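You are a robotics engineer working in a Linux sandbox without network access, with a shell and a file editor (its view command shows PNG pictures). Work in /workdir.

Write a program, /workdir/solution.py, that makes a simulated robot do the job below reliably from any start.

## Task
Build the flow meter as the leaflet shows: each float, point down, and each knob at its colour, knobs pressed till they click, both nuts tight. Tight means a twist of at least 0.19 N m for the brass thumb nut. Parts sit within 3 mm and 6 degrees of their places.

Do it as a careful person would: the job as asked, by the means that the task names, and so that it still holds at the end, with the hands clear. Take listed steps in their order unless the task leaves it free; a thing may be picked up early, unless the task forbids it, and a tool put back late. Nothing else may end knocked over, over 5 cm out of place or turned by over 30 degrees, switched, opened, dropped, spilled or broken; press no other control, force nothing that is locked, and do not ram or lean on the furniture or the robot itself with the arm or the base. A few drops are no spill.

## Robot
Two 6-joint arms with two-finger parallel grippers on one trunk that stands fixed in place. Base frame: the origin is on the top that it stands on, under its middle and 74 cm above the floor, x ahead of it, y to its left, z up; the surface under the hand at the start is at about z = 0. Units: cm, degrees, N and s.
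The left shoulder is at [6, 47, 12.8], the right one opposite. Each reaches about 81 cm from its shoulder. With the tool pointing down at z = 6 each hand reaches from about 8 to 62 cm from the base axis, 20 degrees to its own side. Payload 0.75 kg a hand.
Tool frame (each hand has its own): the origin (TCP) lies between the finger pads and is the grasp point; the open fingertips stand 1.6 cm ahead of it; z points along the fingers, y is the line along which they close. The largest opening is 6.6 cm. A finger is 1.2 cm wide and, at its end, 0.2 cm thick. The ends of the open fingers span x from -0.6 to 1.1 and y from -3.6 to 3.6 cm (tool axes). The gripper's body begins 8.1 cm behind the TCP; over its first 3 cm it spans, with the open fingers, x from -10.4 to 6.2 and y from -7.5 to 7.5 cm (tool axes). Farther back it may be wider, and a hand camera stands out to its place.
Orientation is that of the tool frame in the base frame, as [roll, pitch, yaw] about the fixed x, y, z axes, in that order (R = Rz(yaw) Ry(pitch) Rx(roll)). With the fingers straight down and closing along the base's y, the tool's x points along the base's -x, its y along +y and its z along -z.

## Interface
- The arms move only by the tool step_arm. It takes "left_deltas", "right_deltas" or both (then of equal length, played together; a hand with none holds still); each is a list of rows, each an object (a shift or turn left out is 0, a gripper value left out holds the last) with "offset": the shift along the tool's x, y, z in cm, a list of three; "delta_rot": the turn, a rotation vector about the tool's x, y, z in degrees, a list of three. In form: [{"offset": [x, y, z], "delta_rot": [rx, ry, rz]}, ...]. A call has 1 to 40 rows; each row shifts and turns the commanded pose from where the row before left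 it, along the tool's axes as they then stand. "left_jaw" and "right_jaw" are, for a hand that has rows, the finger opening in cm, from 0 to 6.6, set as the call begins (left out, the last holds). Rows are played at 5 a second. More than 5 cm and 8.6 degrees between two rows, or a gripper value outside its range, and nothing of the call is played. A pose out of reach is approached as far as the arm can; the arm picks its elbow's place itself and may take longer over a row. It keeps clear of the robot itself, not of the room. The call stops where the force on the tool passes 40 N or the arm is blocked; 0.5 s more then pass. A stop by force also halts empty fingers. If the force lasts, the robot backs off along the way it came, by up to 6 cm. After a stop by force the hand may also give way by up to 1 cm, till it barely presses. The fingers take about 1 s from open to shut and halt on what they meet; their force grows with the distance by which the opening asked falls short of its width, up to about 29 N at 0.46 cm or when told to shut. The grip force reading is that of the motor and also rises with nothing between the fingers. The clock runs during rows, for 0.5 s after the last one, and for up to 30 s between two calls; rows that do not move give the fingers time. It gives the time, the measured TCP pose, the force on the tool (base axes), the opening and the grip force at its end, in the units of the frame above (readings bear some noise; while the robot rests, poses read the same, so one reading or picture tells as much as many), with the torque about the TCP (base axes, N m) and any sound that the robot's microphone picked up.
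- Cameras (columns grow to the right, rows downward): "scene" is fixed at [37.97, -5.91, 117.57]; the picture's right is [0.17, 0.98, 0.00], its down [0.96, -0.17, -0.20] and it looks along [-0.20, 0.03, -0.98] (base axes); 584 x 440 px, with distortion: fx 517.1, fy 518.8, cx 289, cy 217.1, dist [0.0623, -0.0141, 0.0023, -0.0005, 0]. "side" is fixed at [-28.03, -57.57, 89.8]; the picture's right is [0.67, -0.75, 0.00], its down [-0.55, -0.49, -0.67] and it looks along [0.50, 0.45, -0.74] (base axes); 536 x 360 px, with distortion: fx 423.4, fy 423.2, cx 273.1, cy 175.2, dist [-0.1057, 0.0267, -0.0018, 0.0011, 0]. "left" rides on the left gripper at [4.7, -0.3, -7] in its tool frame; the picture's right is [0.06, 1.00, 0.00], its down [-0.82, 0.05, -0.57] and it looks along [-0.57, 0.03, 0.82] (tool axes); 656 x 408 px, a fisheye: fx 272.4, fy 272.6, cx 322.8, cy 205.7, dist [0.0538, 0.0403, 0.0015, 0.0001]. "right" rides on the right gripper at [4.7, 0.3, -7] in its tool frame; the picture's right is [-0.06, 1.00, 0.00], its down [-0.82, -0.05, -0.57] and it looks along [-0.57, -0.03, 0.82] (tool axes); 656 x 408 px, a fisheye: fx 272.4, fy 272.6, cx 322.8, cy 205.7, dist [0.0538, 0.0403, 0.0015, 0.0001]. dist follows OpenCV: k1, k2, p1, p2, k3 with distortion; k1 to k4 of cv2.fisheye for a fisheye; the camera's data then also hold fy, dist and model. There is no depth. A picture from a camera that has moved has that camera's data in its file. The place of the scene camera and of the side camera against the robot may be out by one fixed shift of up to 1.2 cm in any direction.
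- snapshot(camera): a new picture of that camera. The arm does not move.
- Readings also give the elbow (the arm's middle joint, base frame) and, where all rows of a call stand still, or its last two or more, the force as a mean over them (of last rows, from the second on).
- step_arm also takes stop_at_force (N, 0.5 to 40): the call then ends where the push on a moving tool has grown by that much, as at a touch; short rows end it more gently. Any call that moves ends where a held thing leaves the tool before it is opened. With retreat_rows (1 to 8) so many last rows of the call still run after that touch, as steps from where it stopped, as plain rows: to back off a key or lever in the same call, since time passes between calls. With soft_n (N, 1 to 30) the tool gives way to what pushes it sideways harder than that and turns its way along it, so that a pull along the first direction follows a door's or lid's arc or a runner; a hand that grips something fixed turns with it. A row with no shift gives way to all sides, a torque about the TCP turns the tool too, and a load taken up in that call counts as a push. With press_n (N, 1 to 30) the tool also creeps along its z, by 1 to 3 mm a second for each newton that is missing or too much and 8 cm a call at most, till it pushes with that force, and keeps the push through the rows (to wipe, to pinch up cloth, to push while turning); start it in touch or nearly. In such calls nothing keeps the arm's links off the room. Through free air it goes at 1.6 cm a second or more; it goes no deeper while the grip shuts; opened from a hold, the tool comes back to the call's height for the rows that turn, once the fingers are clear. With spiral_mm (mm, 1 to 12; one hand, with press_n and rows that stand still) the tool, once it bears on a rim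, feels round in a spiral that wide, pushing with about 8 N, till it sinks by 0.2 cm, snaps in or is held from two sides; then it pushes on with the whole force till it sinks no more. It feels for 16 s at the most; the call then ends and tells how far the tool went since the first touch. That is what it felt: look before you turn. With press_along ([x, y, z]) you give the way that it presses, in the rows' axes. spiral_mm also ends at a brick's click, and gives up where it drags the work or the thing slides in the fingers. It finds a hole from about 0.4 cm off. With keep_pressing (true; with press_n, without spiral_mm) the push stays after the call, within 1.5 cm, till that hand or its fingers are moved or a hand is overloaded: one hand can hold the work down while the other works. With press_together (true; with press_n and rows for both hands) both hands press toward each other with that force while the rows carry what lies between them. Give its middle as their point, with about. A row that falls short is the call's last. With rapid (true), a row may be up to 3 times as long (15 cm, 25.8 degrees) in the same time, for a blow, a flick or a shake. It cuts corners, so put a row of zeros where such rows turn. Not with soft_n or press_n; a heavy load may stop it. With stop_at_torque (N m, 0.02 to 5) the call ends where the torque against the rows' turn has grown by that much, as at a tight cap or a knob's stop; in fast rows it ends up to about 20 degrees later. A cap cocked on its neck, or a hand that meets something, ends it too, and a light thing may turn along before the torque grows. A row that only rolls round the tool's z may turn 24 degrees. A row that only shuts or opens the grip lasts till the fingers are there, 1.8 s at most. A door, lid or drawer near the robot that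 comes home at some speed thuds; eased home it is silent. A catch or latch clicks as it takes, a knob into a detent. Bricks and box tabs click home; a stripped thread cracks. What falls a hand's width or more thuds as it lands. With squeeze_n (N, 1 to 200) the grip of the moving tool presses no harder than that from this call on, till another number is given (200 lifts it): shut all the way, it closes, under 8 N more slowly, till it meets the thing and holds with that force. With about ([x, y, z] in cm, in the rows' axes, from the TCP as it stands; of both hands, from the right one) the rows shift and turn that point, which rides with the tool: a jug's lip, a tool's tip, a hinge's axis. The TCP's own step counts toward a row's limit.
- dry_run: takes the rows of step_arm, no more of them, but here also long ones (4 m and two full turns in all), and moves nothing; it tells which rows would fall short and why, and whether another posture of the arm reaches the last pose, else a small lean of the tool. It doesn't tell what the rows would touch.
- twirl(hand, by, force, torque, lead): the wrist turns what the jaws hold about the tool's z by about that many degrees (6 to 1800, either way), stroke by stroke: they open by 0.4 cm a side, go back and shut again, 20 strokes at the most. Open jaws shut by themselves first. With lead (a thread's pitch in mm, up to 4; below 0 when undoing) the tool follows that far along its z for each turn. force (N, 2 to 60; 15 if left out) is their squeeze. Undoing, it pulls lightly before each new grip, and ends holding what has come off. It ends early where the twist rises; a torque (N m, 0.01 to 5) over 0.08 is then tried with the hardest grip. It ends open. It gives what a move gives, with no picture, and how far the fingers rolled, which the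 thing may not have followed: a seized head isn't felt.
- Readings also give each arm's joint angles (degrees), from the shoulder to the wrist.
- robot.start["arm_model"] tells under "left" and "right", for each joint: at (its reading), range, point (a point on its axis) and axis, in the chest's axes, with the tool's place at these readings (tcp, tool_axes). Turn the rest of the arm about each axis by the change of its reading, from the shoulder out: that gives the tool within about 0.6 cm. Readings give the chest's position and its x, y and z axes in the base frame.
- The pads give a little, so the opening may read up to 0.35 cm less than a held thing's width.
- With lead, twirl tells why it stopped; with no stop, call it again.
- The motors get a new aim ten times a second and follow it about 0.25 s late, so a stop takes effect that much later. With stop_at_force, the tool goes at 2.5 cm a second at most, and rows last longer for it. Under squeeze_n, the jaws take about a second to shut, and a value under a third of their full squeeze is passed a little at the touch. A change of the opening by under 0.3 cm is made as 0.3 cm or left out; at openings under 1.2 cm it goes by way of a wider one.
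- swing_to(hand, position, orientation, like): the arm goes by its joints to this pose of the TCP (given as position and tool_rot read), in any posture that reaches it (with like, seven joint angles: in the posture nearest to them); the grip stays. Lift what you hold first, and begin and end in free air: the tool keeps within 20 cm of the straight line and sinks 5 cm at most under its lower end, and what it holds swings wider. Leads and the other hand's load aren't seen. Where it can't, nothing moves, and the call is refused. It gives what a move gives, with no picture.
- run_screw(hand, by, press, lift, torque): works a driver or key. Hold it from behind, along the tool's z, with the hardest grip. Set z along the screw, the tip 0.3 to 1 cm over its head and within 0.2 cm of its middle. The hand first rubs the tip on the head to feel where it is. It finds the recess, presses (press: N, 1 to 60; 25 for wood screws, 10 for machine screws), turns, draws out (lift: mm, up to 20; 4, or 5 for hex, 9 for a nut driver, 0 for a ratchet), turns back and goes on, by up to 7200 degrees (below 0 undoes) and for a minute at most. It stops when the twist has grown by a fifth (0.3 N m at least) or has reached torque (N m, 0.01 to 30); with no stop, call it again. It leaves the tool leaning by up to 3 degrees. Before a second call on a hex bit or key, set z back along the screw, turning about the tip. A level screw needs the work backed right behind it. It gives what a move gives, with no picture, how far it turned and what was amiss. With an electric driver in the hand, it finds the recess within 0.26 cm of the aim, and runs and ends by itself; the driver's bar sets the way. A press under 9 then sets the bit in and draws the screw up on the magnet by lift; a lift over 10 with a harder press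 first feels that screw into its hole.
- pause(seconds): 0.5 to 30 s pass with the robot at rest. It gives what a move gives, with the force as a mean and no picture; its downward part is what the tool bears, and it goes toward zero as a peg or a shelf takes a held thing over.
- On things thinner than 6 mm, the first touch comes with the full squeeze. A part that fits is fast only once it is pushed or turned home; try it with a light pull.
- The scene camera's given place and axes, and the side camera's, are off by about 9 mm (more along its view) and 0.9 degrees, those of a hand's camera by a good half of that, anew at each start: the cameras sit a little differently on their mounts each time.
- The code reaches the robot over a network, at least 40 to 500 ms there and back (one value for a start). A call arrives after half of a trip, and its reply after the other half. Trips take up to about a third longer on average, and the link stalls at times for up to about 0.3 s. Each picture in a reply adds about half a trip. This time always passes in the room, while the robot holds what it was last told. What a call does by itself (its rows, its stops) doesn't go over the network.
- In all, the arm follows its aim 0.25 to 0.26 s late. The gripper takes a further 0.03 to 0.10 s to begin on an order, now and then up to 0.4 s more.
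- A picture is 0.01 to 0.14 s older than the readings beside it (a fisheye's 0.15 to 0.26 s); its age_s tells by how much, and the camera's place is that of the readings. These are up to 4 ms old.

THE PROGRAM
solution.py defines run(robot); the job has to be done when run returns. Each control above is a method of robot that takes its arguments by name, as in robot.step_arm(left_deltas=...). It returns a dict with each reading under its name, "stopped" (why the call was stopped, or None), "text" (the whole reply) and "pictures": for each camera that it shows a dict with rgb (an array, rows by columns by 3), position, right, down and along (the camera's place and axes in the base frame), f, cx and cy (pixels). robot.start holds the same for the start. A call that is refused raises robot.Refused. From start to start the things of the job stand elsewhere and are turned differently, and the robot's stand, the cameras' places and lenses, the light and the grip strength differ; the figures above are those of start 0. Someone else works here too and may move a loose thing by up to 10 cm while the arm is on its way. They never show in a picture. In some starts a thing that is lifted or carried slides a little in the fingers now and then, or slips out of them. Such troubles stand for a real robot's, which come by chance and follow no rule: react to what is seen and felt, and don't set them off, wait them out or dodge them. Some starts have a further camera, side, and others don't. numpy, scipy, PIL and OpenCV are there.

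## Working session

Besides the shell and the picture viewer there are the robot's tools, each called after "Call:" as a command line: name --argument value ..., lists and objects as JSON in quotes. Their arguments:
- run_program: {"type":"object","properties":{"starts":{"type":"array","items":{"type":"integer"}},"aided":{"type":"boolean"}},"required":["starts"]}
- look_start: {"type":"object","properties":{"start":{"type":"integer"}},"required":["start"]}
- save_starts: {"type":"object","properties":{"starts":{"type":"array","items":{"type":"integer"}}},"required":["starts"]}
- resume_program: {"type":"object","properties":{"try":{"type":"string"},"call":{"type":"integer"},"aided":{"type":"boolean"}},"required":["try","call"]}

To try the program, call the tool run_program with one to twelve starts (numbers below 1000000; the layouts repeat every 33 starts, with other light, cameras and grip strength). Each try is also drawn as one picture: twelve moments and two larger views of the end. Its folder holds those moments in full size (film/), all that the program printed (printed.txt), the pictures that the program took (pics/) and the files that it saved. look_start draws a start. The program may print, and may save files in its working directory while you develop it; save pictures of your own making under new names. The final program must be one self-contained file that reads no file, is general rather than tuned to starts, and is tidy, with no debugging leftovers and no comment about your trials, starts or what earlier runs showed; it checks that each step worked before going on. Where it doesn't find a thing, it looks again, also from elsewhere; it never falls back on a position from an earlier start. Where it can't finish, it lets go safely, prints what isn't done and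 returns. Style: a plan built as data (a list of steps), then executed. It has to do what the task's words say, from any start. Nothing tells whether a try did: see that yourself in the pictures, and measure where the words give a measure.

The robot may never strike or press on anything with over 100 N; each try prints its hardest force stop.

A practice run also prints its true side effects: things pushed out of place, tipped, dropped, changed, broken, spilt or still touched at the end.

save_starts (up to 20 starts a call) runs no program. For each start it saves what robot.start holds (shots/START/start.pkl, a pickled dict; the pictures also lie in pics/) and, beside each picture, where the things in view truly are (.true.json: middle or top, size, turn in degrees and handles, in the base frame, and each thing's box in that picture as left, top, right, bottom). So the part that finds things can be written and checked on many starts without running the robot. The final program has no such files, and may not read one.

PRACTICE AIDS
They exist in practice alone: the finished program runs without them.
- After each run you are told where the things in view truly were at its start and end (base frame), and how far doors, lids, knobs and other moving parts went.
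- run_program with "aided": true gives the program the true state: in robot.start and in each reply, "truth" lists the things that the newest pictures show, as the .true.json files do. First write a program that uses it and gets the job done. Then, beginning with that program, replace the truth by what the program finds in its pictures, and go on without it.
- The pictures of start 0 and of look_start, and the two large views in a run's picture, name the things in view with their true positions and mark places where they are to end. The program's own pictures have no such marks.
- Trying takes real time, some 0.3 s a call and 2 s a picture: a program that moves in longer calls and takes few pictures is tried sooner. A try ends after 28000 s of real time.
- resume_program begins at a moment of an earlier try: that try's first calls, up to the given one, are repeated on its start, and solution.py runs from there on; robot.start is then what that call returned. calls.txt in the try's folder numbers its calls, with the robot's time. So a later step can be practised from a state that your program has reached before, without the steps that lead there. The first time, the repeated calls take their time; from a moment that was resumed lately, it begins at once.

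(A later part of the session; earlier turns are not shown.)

View /workdir/tmp/o.png

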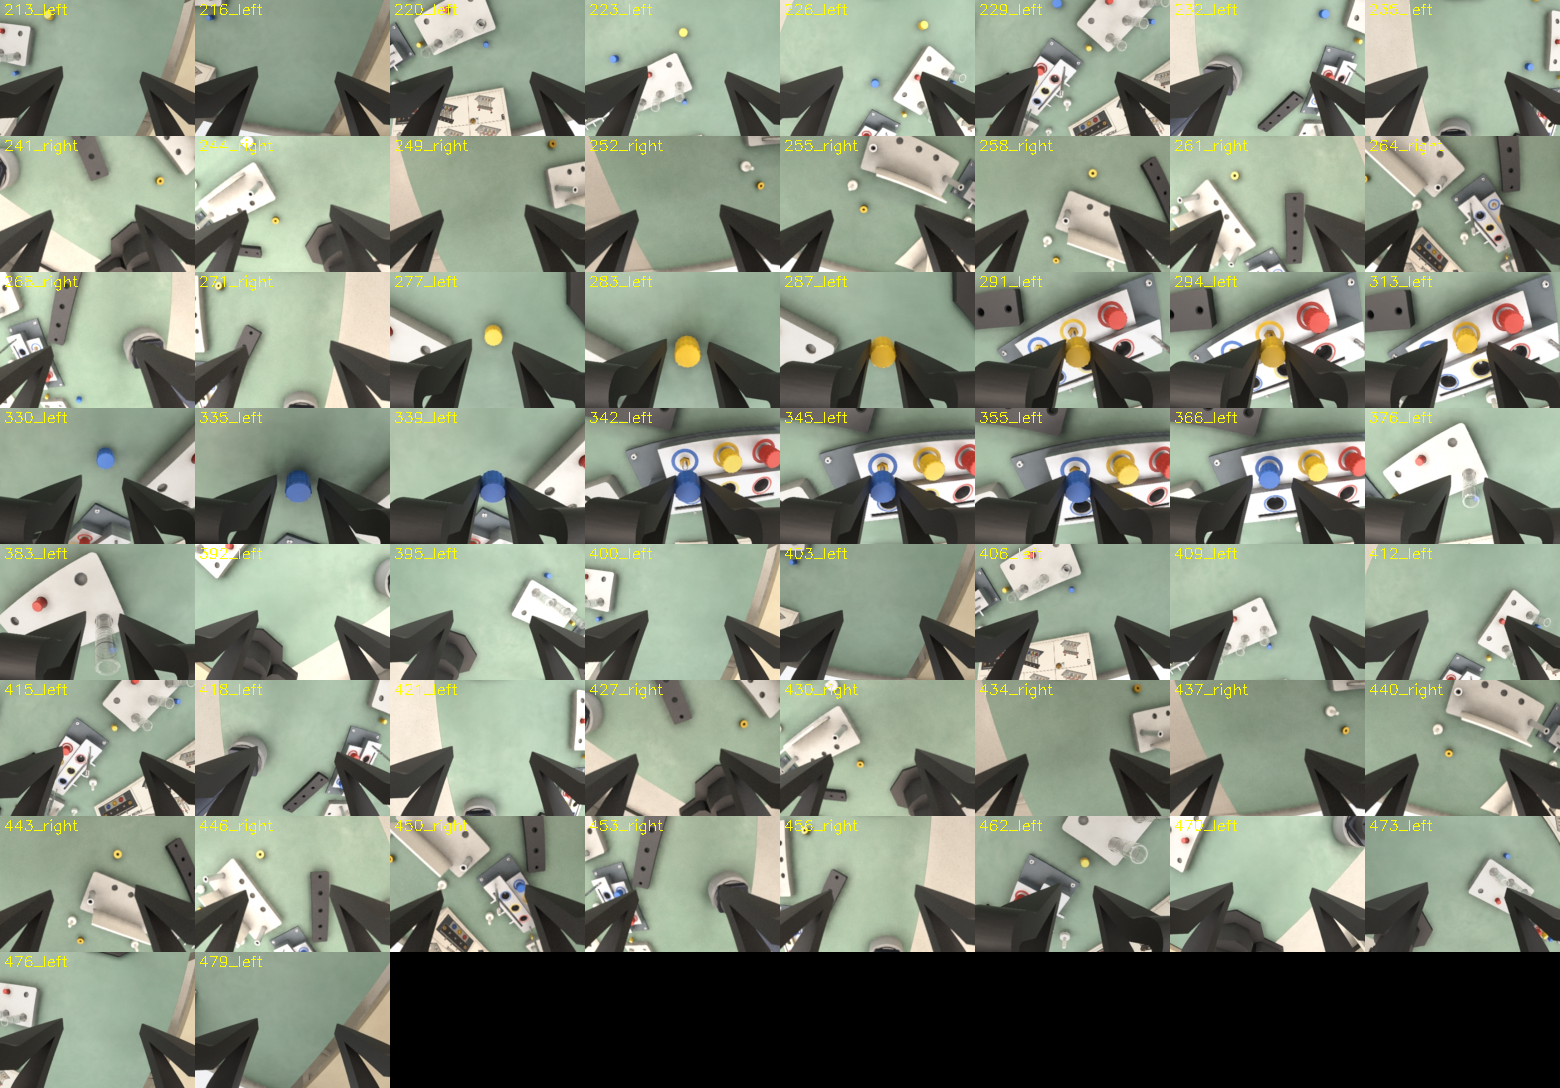

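```bash
cd /workdir && python3 - <<'E'
import cv2,numpy as np
ims=[cv2.imread('runs/047_start413/pics/%s.png'%n) for n in ('376_left','383_left','462_left','229_left')]
cv2.imwrite('tmp/o.png',np.vstack([np.hstack(ims[:2]),np.hstack(ims[2:])]))
E
grep -n "^def \|^class \|^# ---" solution.py | sed -n 40,140p
```

```text
576:def band(z, radius, count):
583:def line(a, b, outward, paint, count):
589:def rectangle(x0, x1, y0, y1, z, paint, corner=0.3, spacing=0.7):
597:class Shape:
704:def hidden(solids, points, eye, margin):
714:def turned(name, profile, paint, tint, holds, edges=(), **traits):
722:class Thing:
732:def solids_of(things):
802:# ---------------------------------------------------------------- fitting edges to pictures
805:class Fit:
825:def best_of(fits):
829:def play_of(shift, turns, frame=pose()):
836:def visible_edges(shape, where, view, hiders=None):
849:def edge_pixels(edges, to_camera, view):
857:def contrast(inside_less_outside, paint):
862:def find_edges(view, uv, normal, paint, reach):
878:def refine(start, sights, guess, spread, reaches):
908:def likely_poses(sights, guess, spread, tries):
925:def sights_of(shape, where, views, hiders):
930:def fit(shape, guess, views, spread, hiders=None, tries=0):
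941:# ---------------------------------------------------------------- searching the table
948:def table_cells(z, stride=1):
952:def sight_mask(view):
968:def covered(view, things):
981:def tints(view, mask):
1001:class Map:
1072:def peaks(scores, apart, count):
1078:def best_places(marks, yaws, count=1):
1094:# ---------------------------------------------------------------- finding the parts
1099:def resting_play(shape, where, shift, turns):
1107:def best_fit(shape, guesses, views, hiders, shift, turns=12):
1119:def floor_at(spot, solids):
1125:class Finder:
1189:def are_apart(a, b):
1193:# ---------------------------------------------------------------- calibration
1200:class Sighting:
1208:def sighting(view, landmark, found):
1215:def mount_from_fingers(arm, views):
1227:def calibrate(arms, sightings):
1266:# ---------------------------------------------------------------- the bench
1268:def furniture(arms):
1282:def unseen(arms):
1288:class Bench:
1359:def overhead(arm, inward, radius, height, lean=0):
1366:def parked(arm):
1370:# ---------------------------------------------------------------- the survey
1377:def sweep(bench, arm, unlike=0.0):
1386:def postures_facing(arm, place, leans, distances):
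1395:def postures_round(bench, arm, place, count):
1409:def sight_meter(meter, views):
1419:def find_slab(survey, shape, tint):
1427:def contents(rack):
1431:def explore(bench, attempt):
1469:def look_again(bench, attempt, seats):
1484:def take_stock(bench, survey, seats):
1502:# ---------------------------------------------------------------- choosing grips
1510:class Place:
1518:class Move:
1534:def grips_of(shape, cramped):
1544:def alike(shape, where):
1554:def pick_opening(shape, cramped=False):
1558:def release_opening(shape):
1563:def hold_costs(bench, arm, part, place, grips, opening, rise):
1579:def put_costs(bench, arm, part, place, grips):
1583:def least_cost(moves):
1587:def varied(moves, count):
1597:def moves_between(bench, part, start, place):
1614:def stops_for(bench, part, lying):
1632:def relays(bench, part, place):
1653:def hides_its_ends(part):
1658:def choose_move(bench, parts, place, whim):
1672:# ---------------------------------------------------------------- seeing parts from the hand
1675:class Load:
1682:def rack_of(bench, part):
1686:def move_rack(bench, rack, where):
1693:def locate(bench, view, part, shift, least):
1712:def check_way_round(bench, view, part):
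1722:def centred(shape, grip):
1729:def swung_by(grip, angle):
1733:def is_end_on(view, shape, where):
1738:def sight_load(bench, view, arm):
1763:def has_slipped(arm):
1767:def feel_load(arm):
1772:def sight_meter_again(bench, view):
1779:# ---------------------------------------------------------------- picking and placing
1784:def raised(arm, tool, height):
1792:def draw_from_foot(arm):
1801:def pick(bench, move):
1828:def height_over(arm, goal):
1833:def over(arm, goal, height):
1838:def suited(bench, arm, place):
1847:def line_up(bench, arm, place):
1860:def bear_down(arm, goal, height, force=2.5):
1871:def enter(bench, arm, goal, entry):
1886:def bring_home(bench, arm, goal):
1896:def let_go(arm, where, state, aside=(0, 0, 0)):
1904:def set_down(bench, arm, place):
1914:def insert(bench, arm, step, place):
1925:# ---------------------------------------------------------------- the backing plate
1927:def post_witness(bench, witness, where):
1941:def sight_plate(bench, arm, skew):
```

View /workdir/tmp/o.png

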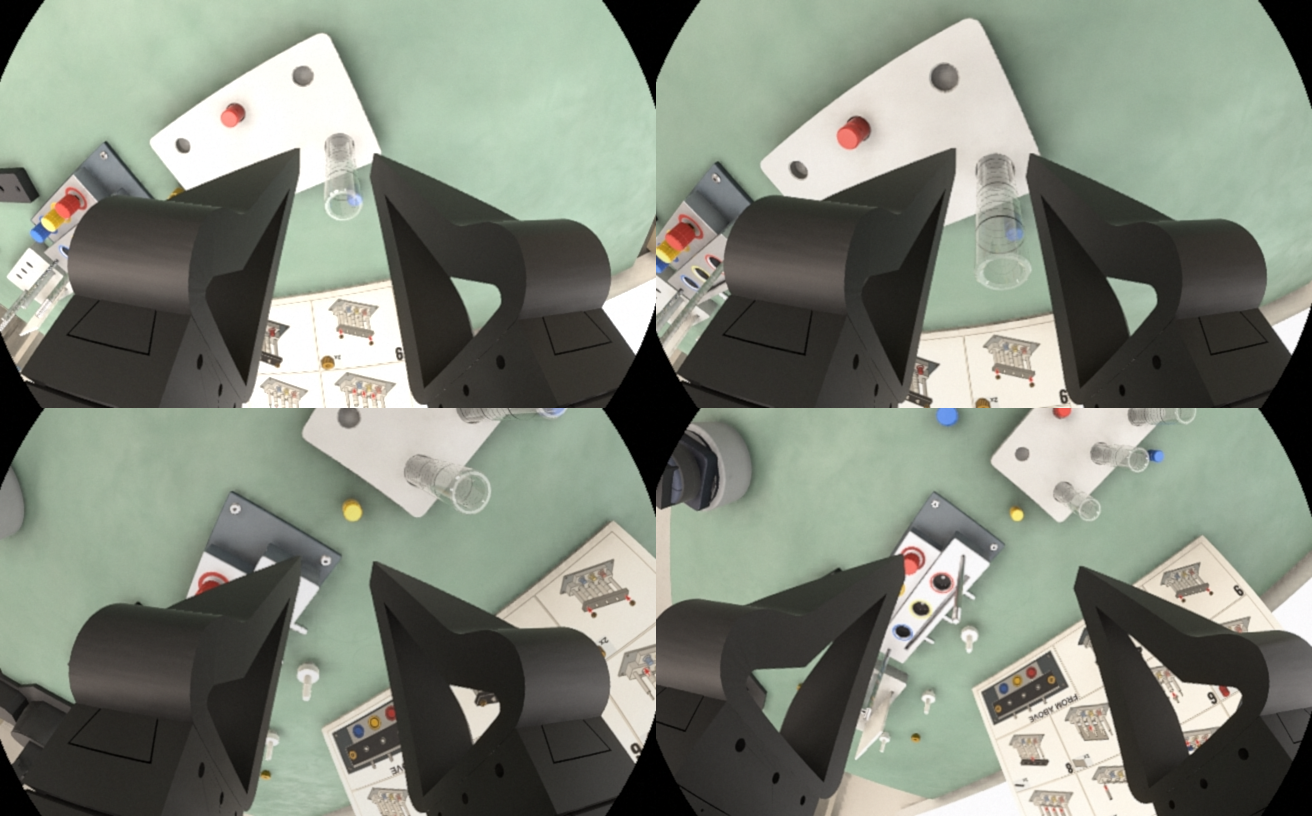

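```bash
cd /workdir && sed -n 941,1192p solution.py; sed -n 1370,1501p solution.py
```

```text
# ---------------------------------------------------------------- searching the table

CELL = 0.3
CELL_X, CELL_Y = np.arange(-8, 62, CELL), np.arange(-64, 64, CELL)
HUES = {"red": (0.9, -0.12), "yellow": (0.18, -1.05), "blue": (-0.47, 0.51)}


def table_cells(z, stride=1):
    return np.stack(np.meshgrid(CELL_X[::stride], CELL_Y[::stride], [z], indexing="ij"), -1)[:, :, 0]


def sight_mask(view):
    """The pixels that show the room rather than the arm's own fingers."""
    height, width = view.rgb.shape[:2]
    mask = np.uint8(view.within(np.stack(np.meshgrid(np.arange(width), np.arange(height)), -1)))
    if view.arm:
        levels = np.arange(FINGERTIP + 0.15, -7.5, -0.35)
        low, high, inner, outer = finger_section(levels)
        for side in (1, -1):
            corners = [np.stack([x, side * (view.opening / 2 + y), levels], -1)
                       for x in (low - 0.1, high + 0.1) for y in (inner - 0.1, outer + 0.1)]
            uv = view.pixels(apply(inverse(view.arm.mount), np.stack(corners, 1)))
            for a, b in zip(uv, uv[1:]):
                cv2.fillConvexPoly(mask, cv2.convexHull(np.vstack([a, b]).astype(np.int32)), 0)
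    return mask


def covered(view, things):
    """The pixels that these things may fill."""
    mask = np.zeros(view.rgb.shape[:2], np.uint8)
    steps = np.stack(grid((-1, 0, 1), (-1, -0.5, 0, 0.5, 1), (-1, 1)), -1)
    for thing in things:
        for solid in np.array(thing.shape.solids):
            points = apply(inverse(view.camera) @ thing.pose, solid[:3] + steps * (solid[3:6] + 0.2))
            points = points[unit(points)[:, 2] > -0.1]
            if len(points) > 2:
                cv2.fillConvexPoly(mask, cv2.convexHull(view.pixels(points).astype(np.int32)), 1)
    return mask > 0


def tints(view, mask):
    """Maps from 0 to 255 of how red, yellow, blue, light, dark and bare the pixels are, judged against the mat."""
    logs = np.log(cv2.GaussianBlur(view.rgb.astype(np.float32), (0, 0), 0.6) + 4)
    colours = np.dstack([logs[..., 0] - logs[..., 1], logs[..., 2] - logs[..., 1], logs[..., 1]])
    uv = view.project(table_cells(0, 4))
    mat = sample(colours, uv)[(sample(mask, uv, cv2.INTER_NEAREST) > 0) & view.within(uv)]
    mat = mat[mat[:, 2] > np.percentile(mat[:, 2], 15)]
    green = -mat[:, 0] - mat[:, 1]
    a, b, light = np.moveaxis(colours - np.median(mat[green > np.percentile(green, 55)], 0), -1, 0)
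    maps = {}
    for colour, (u, v) in HUES.items():
        along, across = (a - 0.17) * u + (b - 0.12) * v, np.abs((a - 0.17) * v - (b - 0.12) * u)
        maps[colour] = np.clip((along - across) / (u * u + v * v) / 0.35, 0, 1) * (light > -1.7)
    greyish = np.clip((a + 0.5 * b) / 0.1 - 0.5, 0, 1)
    maps["light"] = greyish * np.clip(2.2 - np.hypot(a - 0.19, b - 0.06) / 0.09, 0, 1) * np.clip(light / 0.25 + 1.8, 0, 1)
    maps["dark"] = np.clip((-light - 0.3) / 0.2, 0, 1) * np.clip(3 - np.hypot(a - 0.17, b - 0.12) / 0.08, 0, 1)
    maps["bare"] = np.clip(2 - np.hypot(a, 0.6 * b) / 0.06, 0, 1)
    return {name: np.uint8(255 * values) for name, values in maps.items()}


class Map:
    """The tints of several pictures, laid over each other on level planes."""

    def __init__(self, views):
        self.views = views
        self.masks = [sight_mask(view) for view in views]
        self.tints = [tints(view, mask) for view, mask in zip(views, self.masks)]

    def leave_out(self, things):
        for view, mask in zip(self.views, self.masks):
            mask[covered(view, things)] = 0

    def layers(self, z, *names):
        totals, weights = 0.0, 0.01
        for view, maps, mask in zip(self.views, self.tints, self.masks):
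            points = apply(inverse(view.camera), table_cells(z)).astype(np.float32)
            uv = view.pixels(points)
            weight = sample(mask, uv, cv2.INTER_NEAREST) * (view.camera[2, 3] / norm(points, axis=-1))**4
            totals, weights = totals + weight * np.array([sample(maps[name], uv) for name in names]), weights + weight
        return (totals / weights / 255).astype(np.float32)

    def meter(self):
        """Finds the meter by its six coloured rings."""
        r = CELL * np.hypot(*np.mgrid[-8:9, -8:9])
        band, around = np.exp(-((r - 1.3) / 0.25)**2), (r > 1.9) & (r < 2.3)
        kernel = band / band.sum() - around / around.sum()
        marks = [(np.sqrt(np.clip(cv2.filter2D(layer, -1, kernel), 0, 0.5)), x, y, 1 / 4.2)
                 for x, z in ((0, DECK), (KNOB_X, KNOB_DECK))
                 for layer, y in zip(self.layers(z, *COLOUR_Y), COLOUR_Y.values())]
        return best_places(marks, np.arange(-180, 180, 3))[0]

    def leaflet(self):
        """Finds the leaflet, which faces the robot, by where the mat ends at its foot."""
        bare = cv2.GaussianBlur(self.layers(0, "bare")[0], (0, 0), 1.0)
        marks = [(bare, x, y, -0.1 * x) for y in np.linspace(-20, 20, 17) for x in (-0.6, 0.6)]
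        marks += [(bare, x, side * y, weight) for side in (1, -1) for x, y, weight in ((1, 22.5, 0.15), (1, 20, -0.15))]
        return best_places(marks, np.arange(-40, 41, 1.0))[0]

    def slab(self, shape, tint):
        """The likeliest poses of a rack or the bar, going by its flat top."""
        x, y, _, half_x, half_y = shape.solids[0][:5]
        top = cv2.GaussianBlur(self.layers(shape.height, tint)[0], (0, 0), 1.5)
        rim = rectangle(-half_x, half_x, -half_y, half_y, 0, ANY, spacing=2.8)
        marks = [(top, *(edge[:2] + out * edge[6:8]), weight / len(rim))
                 for edge in rim for out, weight in ((-0.7, 1.0), (0.9, -0.7))]
        return [middle @ flat(0, 0, 0, yaw) @ pose((-x, -y, 0))
                for middle in best_places(marks, np.arange(-90, 90, 3), 3) for yaw in (0, 180)]

    def tint_inside(self, shape, where, views, hiders):
        """How much of a part's tint the pictures have just within its outline, from 0 to 1."""
        values = [0.0]
        for view, camera, edges in sights_of(shape, where, views, hiders):
            uv, normal = edge_pixels(edges, inverse(camera) @ where, view)
            values += list(sample(self.tints[self.views.index(view)][shape.tint], uv - 2 * normal) / 255)
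        return np.mean(values)

    def blobs(self, tint, count):
        """The places of the strongest small patches of a tint."""
        layer = self.layers(1.3, tint)[0]
        patch = cv2.GaussianBlur(layer, (0, 0), 1.6) - 0.8 * cv2.GaussianBlur(layer, (0, 0), 7)
        return [np.array([CELL_X[i], CELL_Y[j], 0]) for i, j in peaks(patch, 1.2, count) if patch[i, j] > 0.1]

    def ridges(self, shape):
        """The likeliest poses of a rod that lies on the mat."""
        layer = cv2.GaussianBlur(self.layers(shape.width / 2, shape.tint)[0], (0, 0), 0.8)
        end, beside = shape.height / 2 - 0.4, shape.width / 2 + 0.7
        marks = [(layer, x, y, weight) for x in np.linspace(-end, end, 8)
                 for y, weight in ((0, 1), (beside, -0.5), (-beside, -0.5))]
        return [middle @ shape.lying[0] for middle in best_places(marks, np.arange(0, 180, 5), 6)]


def peaks(scores, apart, count):
    """The cells of the highest scores that are each the highest within a distance."""
    i, j = np.nonzero(scores == ndimage.maximum_filter(scores, 2 * int(apart / CELL) + 1))
    return [(i[k], j[k]) for k in np.argsort(-scores[i, j])[:count]]


def best_places(marks, yaws, count=1):
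    """The poses at which marks (a layer, x, y and a weight each) sum highest."""
    size, pad = (len(CELL_X), len(CELL_Y)), 90
    padded = {id(layer): np.pad(layer, pad, mode="edge") for layer, *_ in marks}
    scores, turns = np.full(size, -np.inf), np.zeros(size)
    for yaw in yaws:
        R = turn(Z, yaw)[:2, :2]
        total = np.zeros(size, np.float32)
        for layer, x, y, weight in marks:
            i, j = np.rint(R @ (x, y) / CELL).astype(int) + pad
            total += np.float32(weight) * padded[id(layer)][i:i + size[0], j:j + size[1]]
        turns[total > scores] = yaw
        scores = np.maximum(scores, total)
    return [flat(CELL_X[i], CELL_Y[j], 0, turns[i, j]) for i, j in peaks(scores, 3, count)]


# ---------------------------------------------------------------- finding the parts

SURE = 0.68  # the support from which a find is not doubted


def resting_play(shape, where, shift, turns):
    """How far a part that rests on something may be off: along the table, and about the vertical."""
    upright = abs(where[2, 2]) > 0.99
    rocking = 0.3 if upright else turns / 2
    yawing = 0 if shape.is_round and upright else turns
    return play_of((shift, shift, 0.06), (rocking, rocking, yawing), pose(shape.middle, where[:3, :3].T))


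def best_fit(shape, guesses, views, hiders, shift, turns=12):
    """The best fit of a resting part, begun from the most promising of these poses."""
    promise = []
    for guess in guesses:
        sights = sights_of(shape, guess, views, hiders)
        if sights:
            poses, scores = likely_poses(sights, guess, resting_play(shape, guess, shift, turns), 250)
            promise.append((scores[0], poses[0]))
    return best_of(fit(shape, where, views, resting_play(shape, where, shift / 2, turns / 2), hiders)
                   for _, where in sorted(promise, key=lambda pair: -pair[0])[:1 + len(guesses) // 8])


def floor_at(spot, solids):
    """The spot, moved to the top on which a part would rest there."""
    heights = np.arange(0.05, 4, 0.1)
    return spot * [1, 1, 0] + 0.1 * Z * np.sum(solids.distance(spot * [1, 1, 0] + heights[:, None] * Z, 1.0) < 0)


class Finder:
    """Gathers the poses in which a map's pictures seem to show the sought parts, apart from the standing things."""

    def __init__(self, survey, sought, standing, seats):
        self.survey, self.sought, self.hiders = survey, sought, solids_of(standing)
        self.known = [thing for thing in standing if thing.state != "fixed"]
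        self.nooks = seats + [(shape, rack.pose @ where) for rack in standing if rack.shape in RACKED
                              for shape, where in RACKED[rack.shape] + HOLES[rack.shape]]
        self.options, self.spots = [], {}
        tints = [part.shape.tint for part in sought]
        for tint in sorted(set(tints), key=lambda tint: tint == "light"):
            if tint == "light":
                survey.leave_out([rack for rack in standing if rack.shape in RACKED])
            self.spots[tint] = [floor_at(spot, self.hiders) for spot in survey.blobs(tint, 4 + tints.count(tint))]

    def consider(self, shape, guesses, shift):
        views = nearest_views(self.survey.views, apply(guesses[0], shape.middle), 3)
        found = best_fit(shape, guesses, views, self.hiders, shift)
        sunk = (apply(guesses[0], shape.middle) - apply(found.pose, shape.middle)) * Z if len(guesses) == 1 else 0 * Z
        thing = Thing(shape, shifted(found.pose, sunk), "loose")
        if any(other.shape is shape and not are_apart(thing, other) for other in self.known):
            return
        found = replace(found, support=found.support / shape.clarity)
        if found.support > 0.55 and (shape.is_clear or self.survey.tint_inside(shape, found.pose, views, self.hiders) > 0.35):
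            self.options.append((thing, found))

    def chosen(self, least=0.0):
        """The best of the options that have this much support: one for each part, and one for each spot."""
        things, wanted = [], [part.shape for part in self.sought]
        for thing, found in sorted(self.options, key=lambda option: -option[1].score * (6 + max(option[1].pose[2, 2], 0))):
            if found.support > least and thing.shape in wanted and all(are_apart(thing, other) for other in things):
                things.append(thing)
                wanted.remove(thing.shape)
        return things

    def try_upright(self, shape):
        for where in (where for kind, where in self.nooks if kind is shape):
            self.consider(shape, [where], 0.1)
        for spot in self.spots[shape.tint] if shape in LOOSE else ():
            self.consider(shape, [pose(spot)], 0.45)

    def try_fallen(self, shape):
        sure = self.chosen(SURE)
        for spot in self.spots[shape.tint] if shape in LOOSE else ():
            if all(norm((thing.middle - spot)[:2]) > 1.2 for thing in sure):
                self.consider(shape, [flat(*spot, yaw) @ rest for rest in shape.lying for yaw in range(0, 360, 30)], 0.6)
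        for where in self.survey.ridges(shape) if shape.is_reversible else ():
            self.consider(shape, [where], 0.6)

    def try_beneath(self, shape):
        """Looks round where a part was last known, for one that stands where its tint does not give it away."""
        for part in self.sought:
            if part.shape is shape and shape.is_round and shape.tint == "light" and part.pose[:2, 3].any():
                for x, y in zip(*grid(*[np.arange(-3, 4, 1.2)] * 2)):
                    self.consider(shape, [pose(floor_at(part.middle + (x, y, 0), self.hiders))], 0.4)

    def find(self):
        for attempt in (self.try_upright, self.try_fallen, self.try_beneath):
            lacking = Counter(part.shape for part in self.sought) - Counter(thing.shape for thing in self.chosen(SURE))
            for shape in lacking:
                attempt(shape)
        return self.chosen()


def are_apart(a, b):
    return min(solids_of([b]).distance(a.middle, 9.0), solids_of([a]).distance(b.middle, 9.0)) > 0.3


# ---------------------------------------------------------------- the survey

# Bearing inward from the shoulder, distance from it, the tool's lean and the wrist's roll.
SURVEY = ((75, 27, 0, 150), (10, 27, 0, 150), (-12, 26, -15, 0), (-8, 36, 0, 0), (25, 35, 0, 0), (28, 26, -15, 0),
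          (62, 26, -15, 0), (55, 39, 0, 0), (85, 36, 0, 0), (98, 26, -15, 0))


def sweep(bench, arm, unlike=0.0):
    """Pictures of the arm's side of the table, from the usual postures or from ones that much unlike them."""
    views = []
    for inward, radius, lean, roll in SURVEY + unlike * bench.chance.uniform(-1, 1, (len(SURVEY), 4)) * [8, 2, 5, 15]:
        bench.travel(arm, overhead(arm, inward, radius, 23, lean) + roll * arm.outward * ROLL, jaw=WIDE_OPEN)
        views.append(bench.look(arm))
    return views


def postures_facing(arm, place, leans, distances):
    """Joint angles at which the hand's camera looks past the fingers at a place."""
    yaw, lean, far = grid(np.arange(-180, 180, 15.0), leans, distances)
    axes = downward(yaw, lean)
    ahead = arm.mount[:3, 3] + far[:, None] * [-0.21, 0, 0.98]
    options = arm.joints_for(pose(place - (axes @ ahead[..., None])[..., 0], axes))
    return options[arm.leeway(options) > 3]


def postures_round(bench, arm, place, count):
    """Free postures, as unlike each other as may be, for looking down at a place."""
    options = postures_facing(arm, place, np.arange(-20, 41, 10.0), [23.0, 27.0])
    options = options[np.abs(options[:, 3]) < 45]
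    options = options[bench.space(arm, hand_balls(WIDE_OPEN)).clearance(options) > 2]
    if not len(options):
        return []
    scaled = options * [2, 1, 1, 1, 1, 0.4]
    chosen = [norm(scaled - np.median(scaled, 0), axis=1).argmin()]
    while len(chosen) < count:
        chosen.append(norm(scaled[:, None] - scaled[chosen], axis=-1).min(1).argmax())
    return sorted(options[chosen], key=lambda q: q[5])


def sight_meter(meter, views):
    """Sightings of the meter in those of the views that show it; the best sets its pose."""
    fits = [(fit(METER, Map([view]).meter(), [view], play_of((0.4, 0.4, 1.2), 2.5), tries=1000), view) for view in views]
    fits = [(found, view) for found, view in fits if found.support > 0.65 and found.count > 80]
    if fits:
        best = max((found for found, _ in fits), key=lambda found: found.count).pose
        meter.pose = flat(*best[:2, 3], 0, yaw_of(best))
    return [sighting(view, meter, found) for found, view in fits]


def find_slab(survey, shape, tint):
    """A rack or the bar, or None."""
    spread = play_of((0.6, 0.6, 0.3), (1, 1, 3))
    best = best_of(fit(shape, guess, nearest_views(survey.views, guess[:3, 3], 1), spread, tries=600)
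                   for guess in survey.slab(shape, tint))
    return Thing(shape, flat(*best.pose[:2, 3], 0, yaw_of(best.pose))) if best.support > 0.55 else None


def contents(rack):
    return [Thing(shape, rack.pose @ where, "racked") for shape, where in RACKED[rack.shape]]


def explore(bench, attempt):
    """Looks at the whole table, calibrates the arms, and finds the things."""
    for arm in sorted(bench.arms, key=lambda arm: -abs(arm.pose[1, 3])):
        bench.park(arm)
    meter, views, sightings = Thing(METER, None), [], []
    for arm in bench.arms:
        swept = sweep(bench, arm, unlike=attempt > 0)
        arm.seen_mount = mount_from_fingers(arm, swept[2::2])
        sightings += sight_meter(meter, swept[6:])
        if meter.pose is None:
            raise Trouble("the meter's base is not to be seen")
        views += swept
        for q in postures_round(bench, arm, apply(meter.pose, (-1.5, 0, DECK)), 6):
            bench.travel(arm, q)
            views.append(bench.look(arm))
            sightings += sight_meter(meter, views[-1:])
        bench.park(arm)
    calibrate(bench.arms, sightings)

    survey = Map(views)
    leaflet = Thing(LEAFLET, survey.leaflet())
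    survey.leave_out([Thing(METER_BLOCKS, meter.pose), leaflet])
    racks = [find_slab(survey, shape, "light") for shape in RACKED]
    if None in racks:
        raise Trouble("a rack is not to be seen")
    for rack in racks:
        for view in nearest_views(views, rack.middle, 8):
            found = fit(rack.shape, rack.pose, [view], play_of(0.4, 1.5), solids_of([meter, *contents(rack)]), 400)
            if found.support > 0.65 and found.count > 25:
                sightings.append(sighting(view, rack, found))
    calibrate(bench.arms, sightings)

    bench.meter = meter
    missing = [Thing(shape, pose(), "missing") for shape in (BAR, *LOOSE)]
    bench.things = [meter, leaflet, *racks, *contents(racks[0]), *contents(racks[1]), *missing]
    take_stock(bench, survey, [])


def look_again(bench, attempt, seats):
    """Looks at the whole table anew, for things that have been moved or have fallen."""
    views = []
    for arm in bench.arms:
        bench.park(bench.other(arm))
        views += sweep(bench, arm, unlike=attempt > 1)
    survey = Map(views)
    survey.leave_out([Thing(METER_BLOCKS, bench.meter.pose), *(thing for thing in bench.things if thing.shape is LEAFLET)])
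    for rack in (thing for thing in bench.things if thing.shape in RACKED):
        found = find_slab(survey, rack.shape, "light")
        if found and norm(twist_of(inverse(rack.pose) @ found.pose) / [0.5, 0.5, 0.5, 3, 3, 3]) > 1:
            move_rack(bench, rack, found.pose)
    take_stock(bench, survey, seats)


def take_stock(bench, survey, seats):
    """Finds the parts that are not known to be in a rack or in the meter; seats pairs shapes with poses to try."""
    sought = [part for part in bench.things if part.state in ("loose", "missing")]
    for part in sought:
        part.state = "missing"
    survey.leave_out([*bench.fixed[2:], *(thing for thing in bench.standing(bench.meter) if thing.shape not in RACKED)])
    for bar in (part for part in sought if part.shape is BAR):
        found = find_slab(survey, BAR, "dark")
        if found:
            bar.pose, bar.state = found.pose, "loose"
            survey.leave_out([bar])
    racked = [thing for rack in bench.things if rack.shape in RACKED for thing in contents(rack)]
    for found in Finder(survey, [part for part in sought if part.shape is not BAR], bench.standing(), seats).find():
        part = next(part for part in sought if part.shape is found.shape and part.state == "missing")
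        is_racked = any(thing.shape is found.shape and norm(thing.middle - found.middle) < 0.5 for thing in racked)
        part.pose, part.state = found.pose, "racked" if is_racked else "loose"
```

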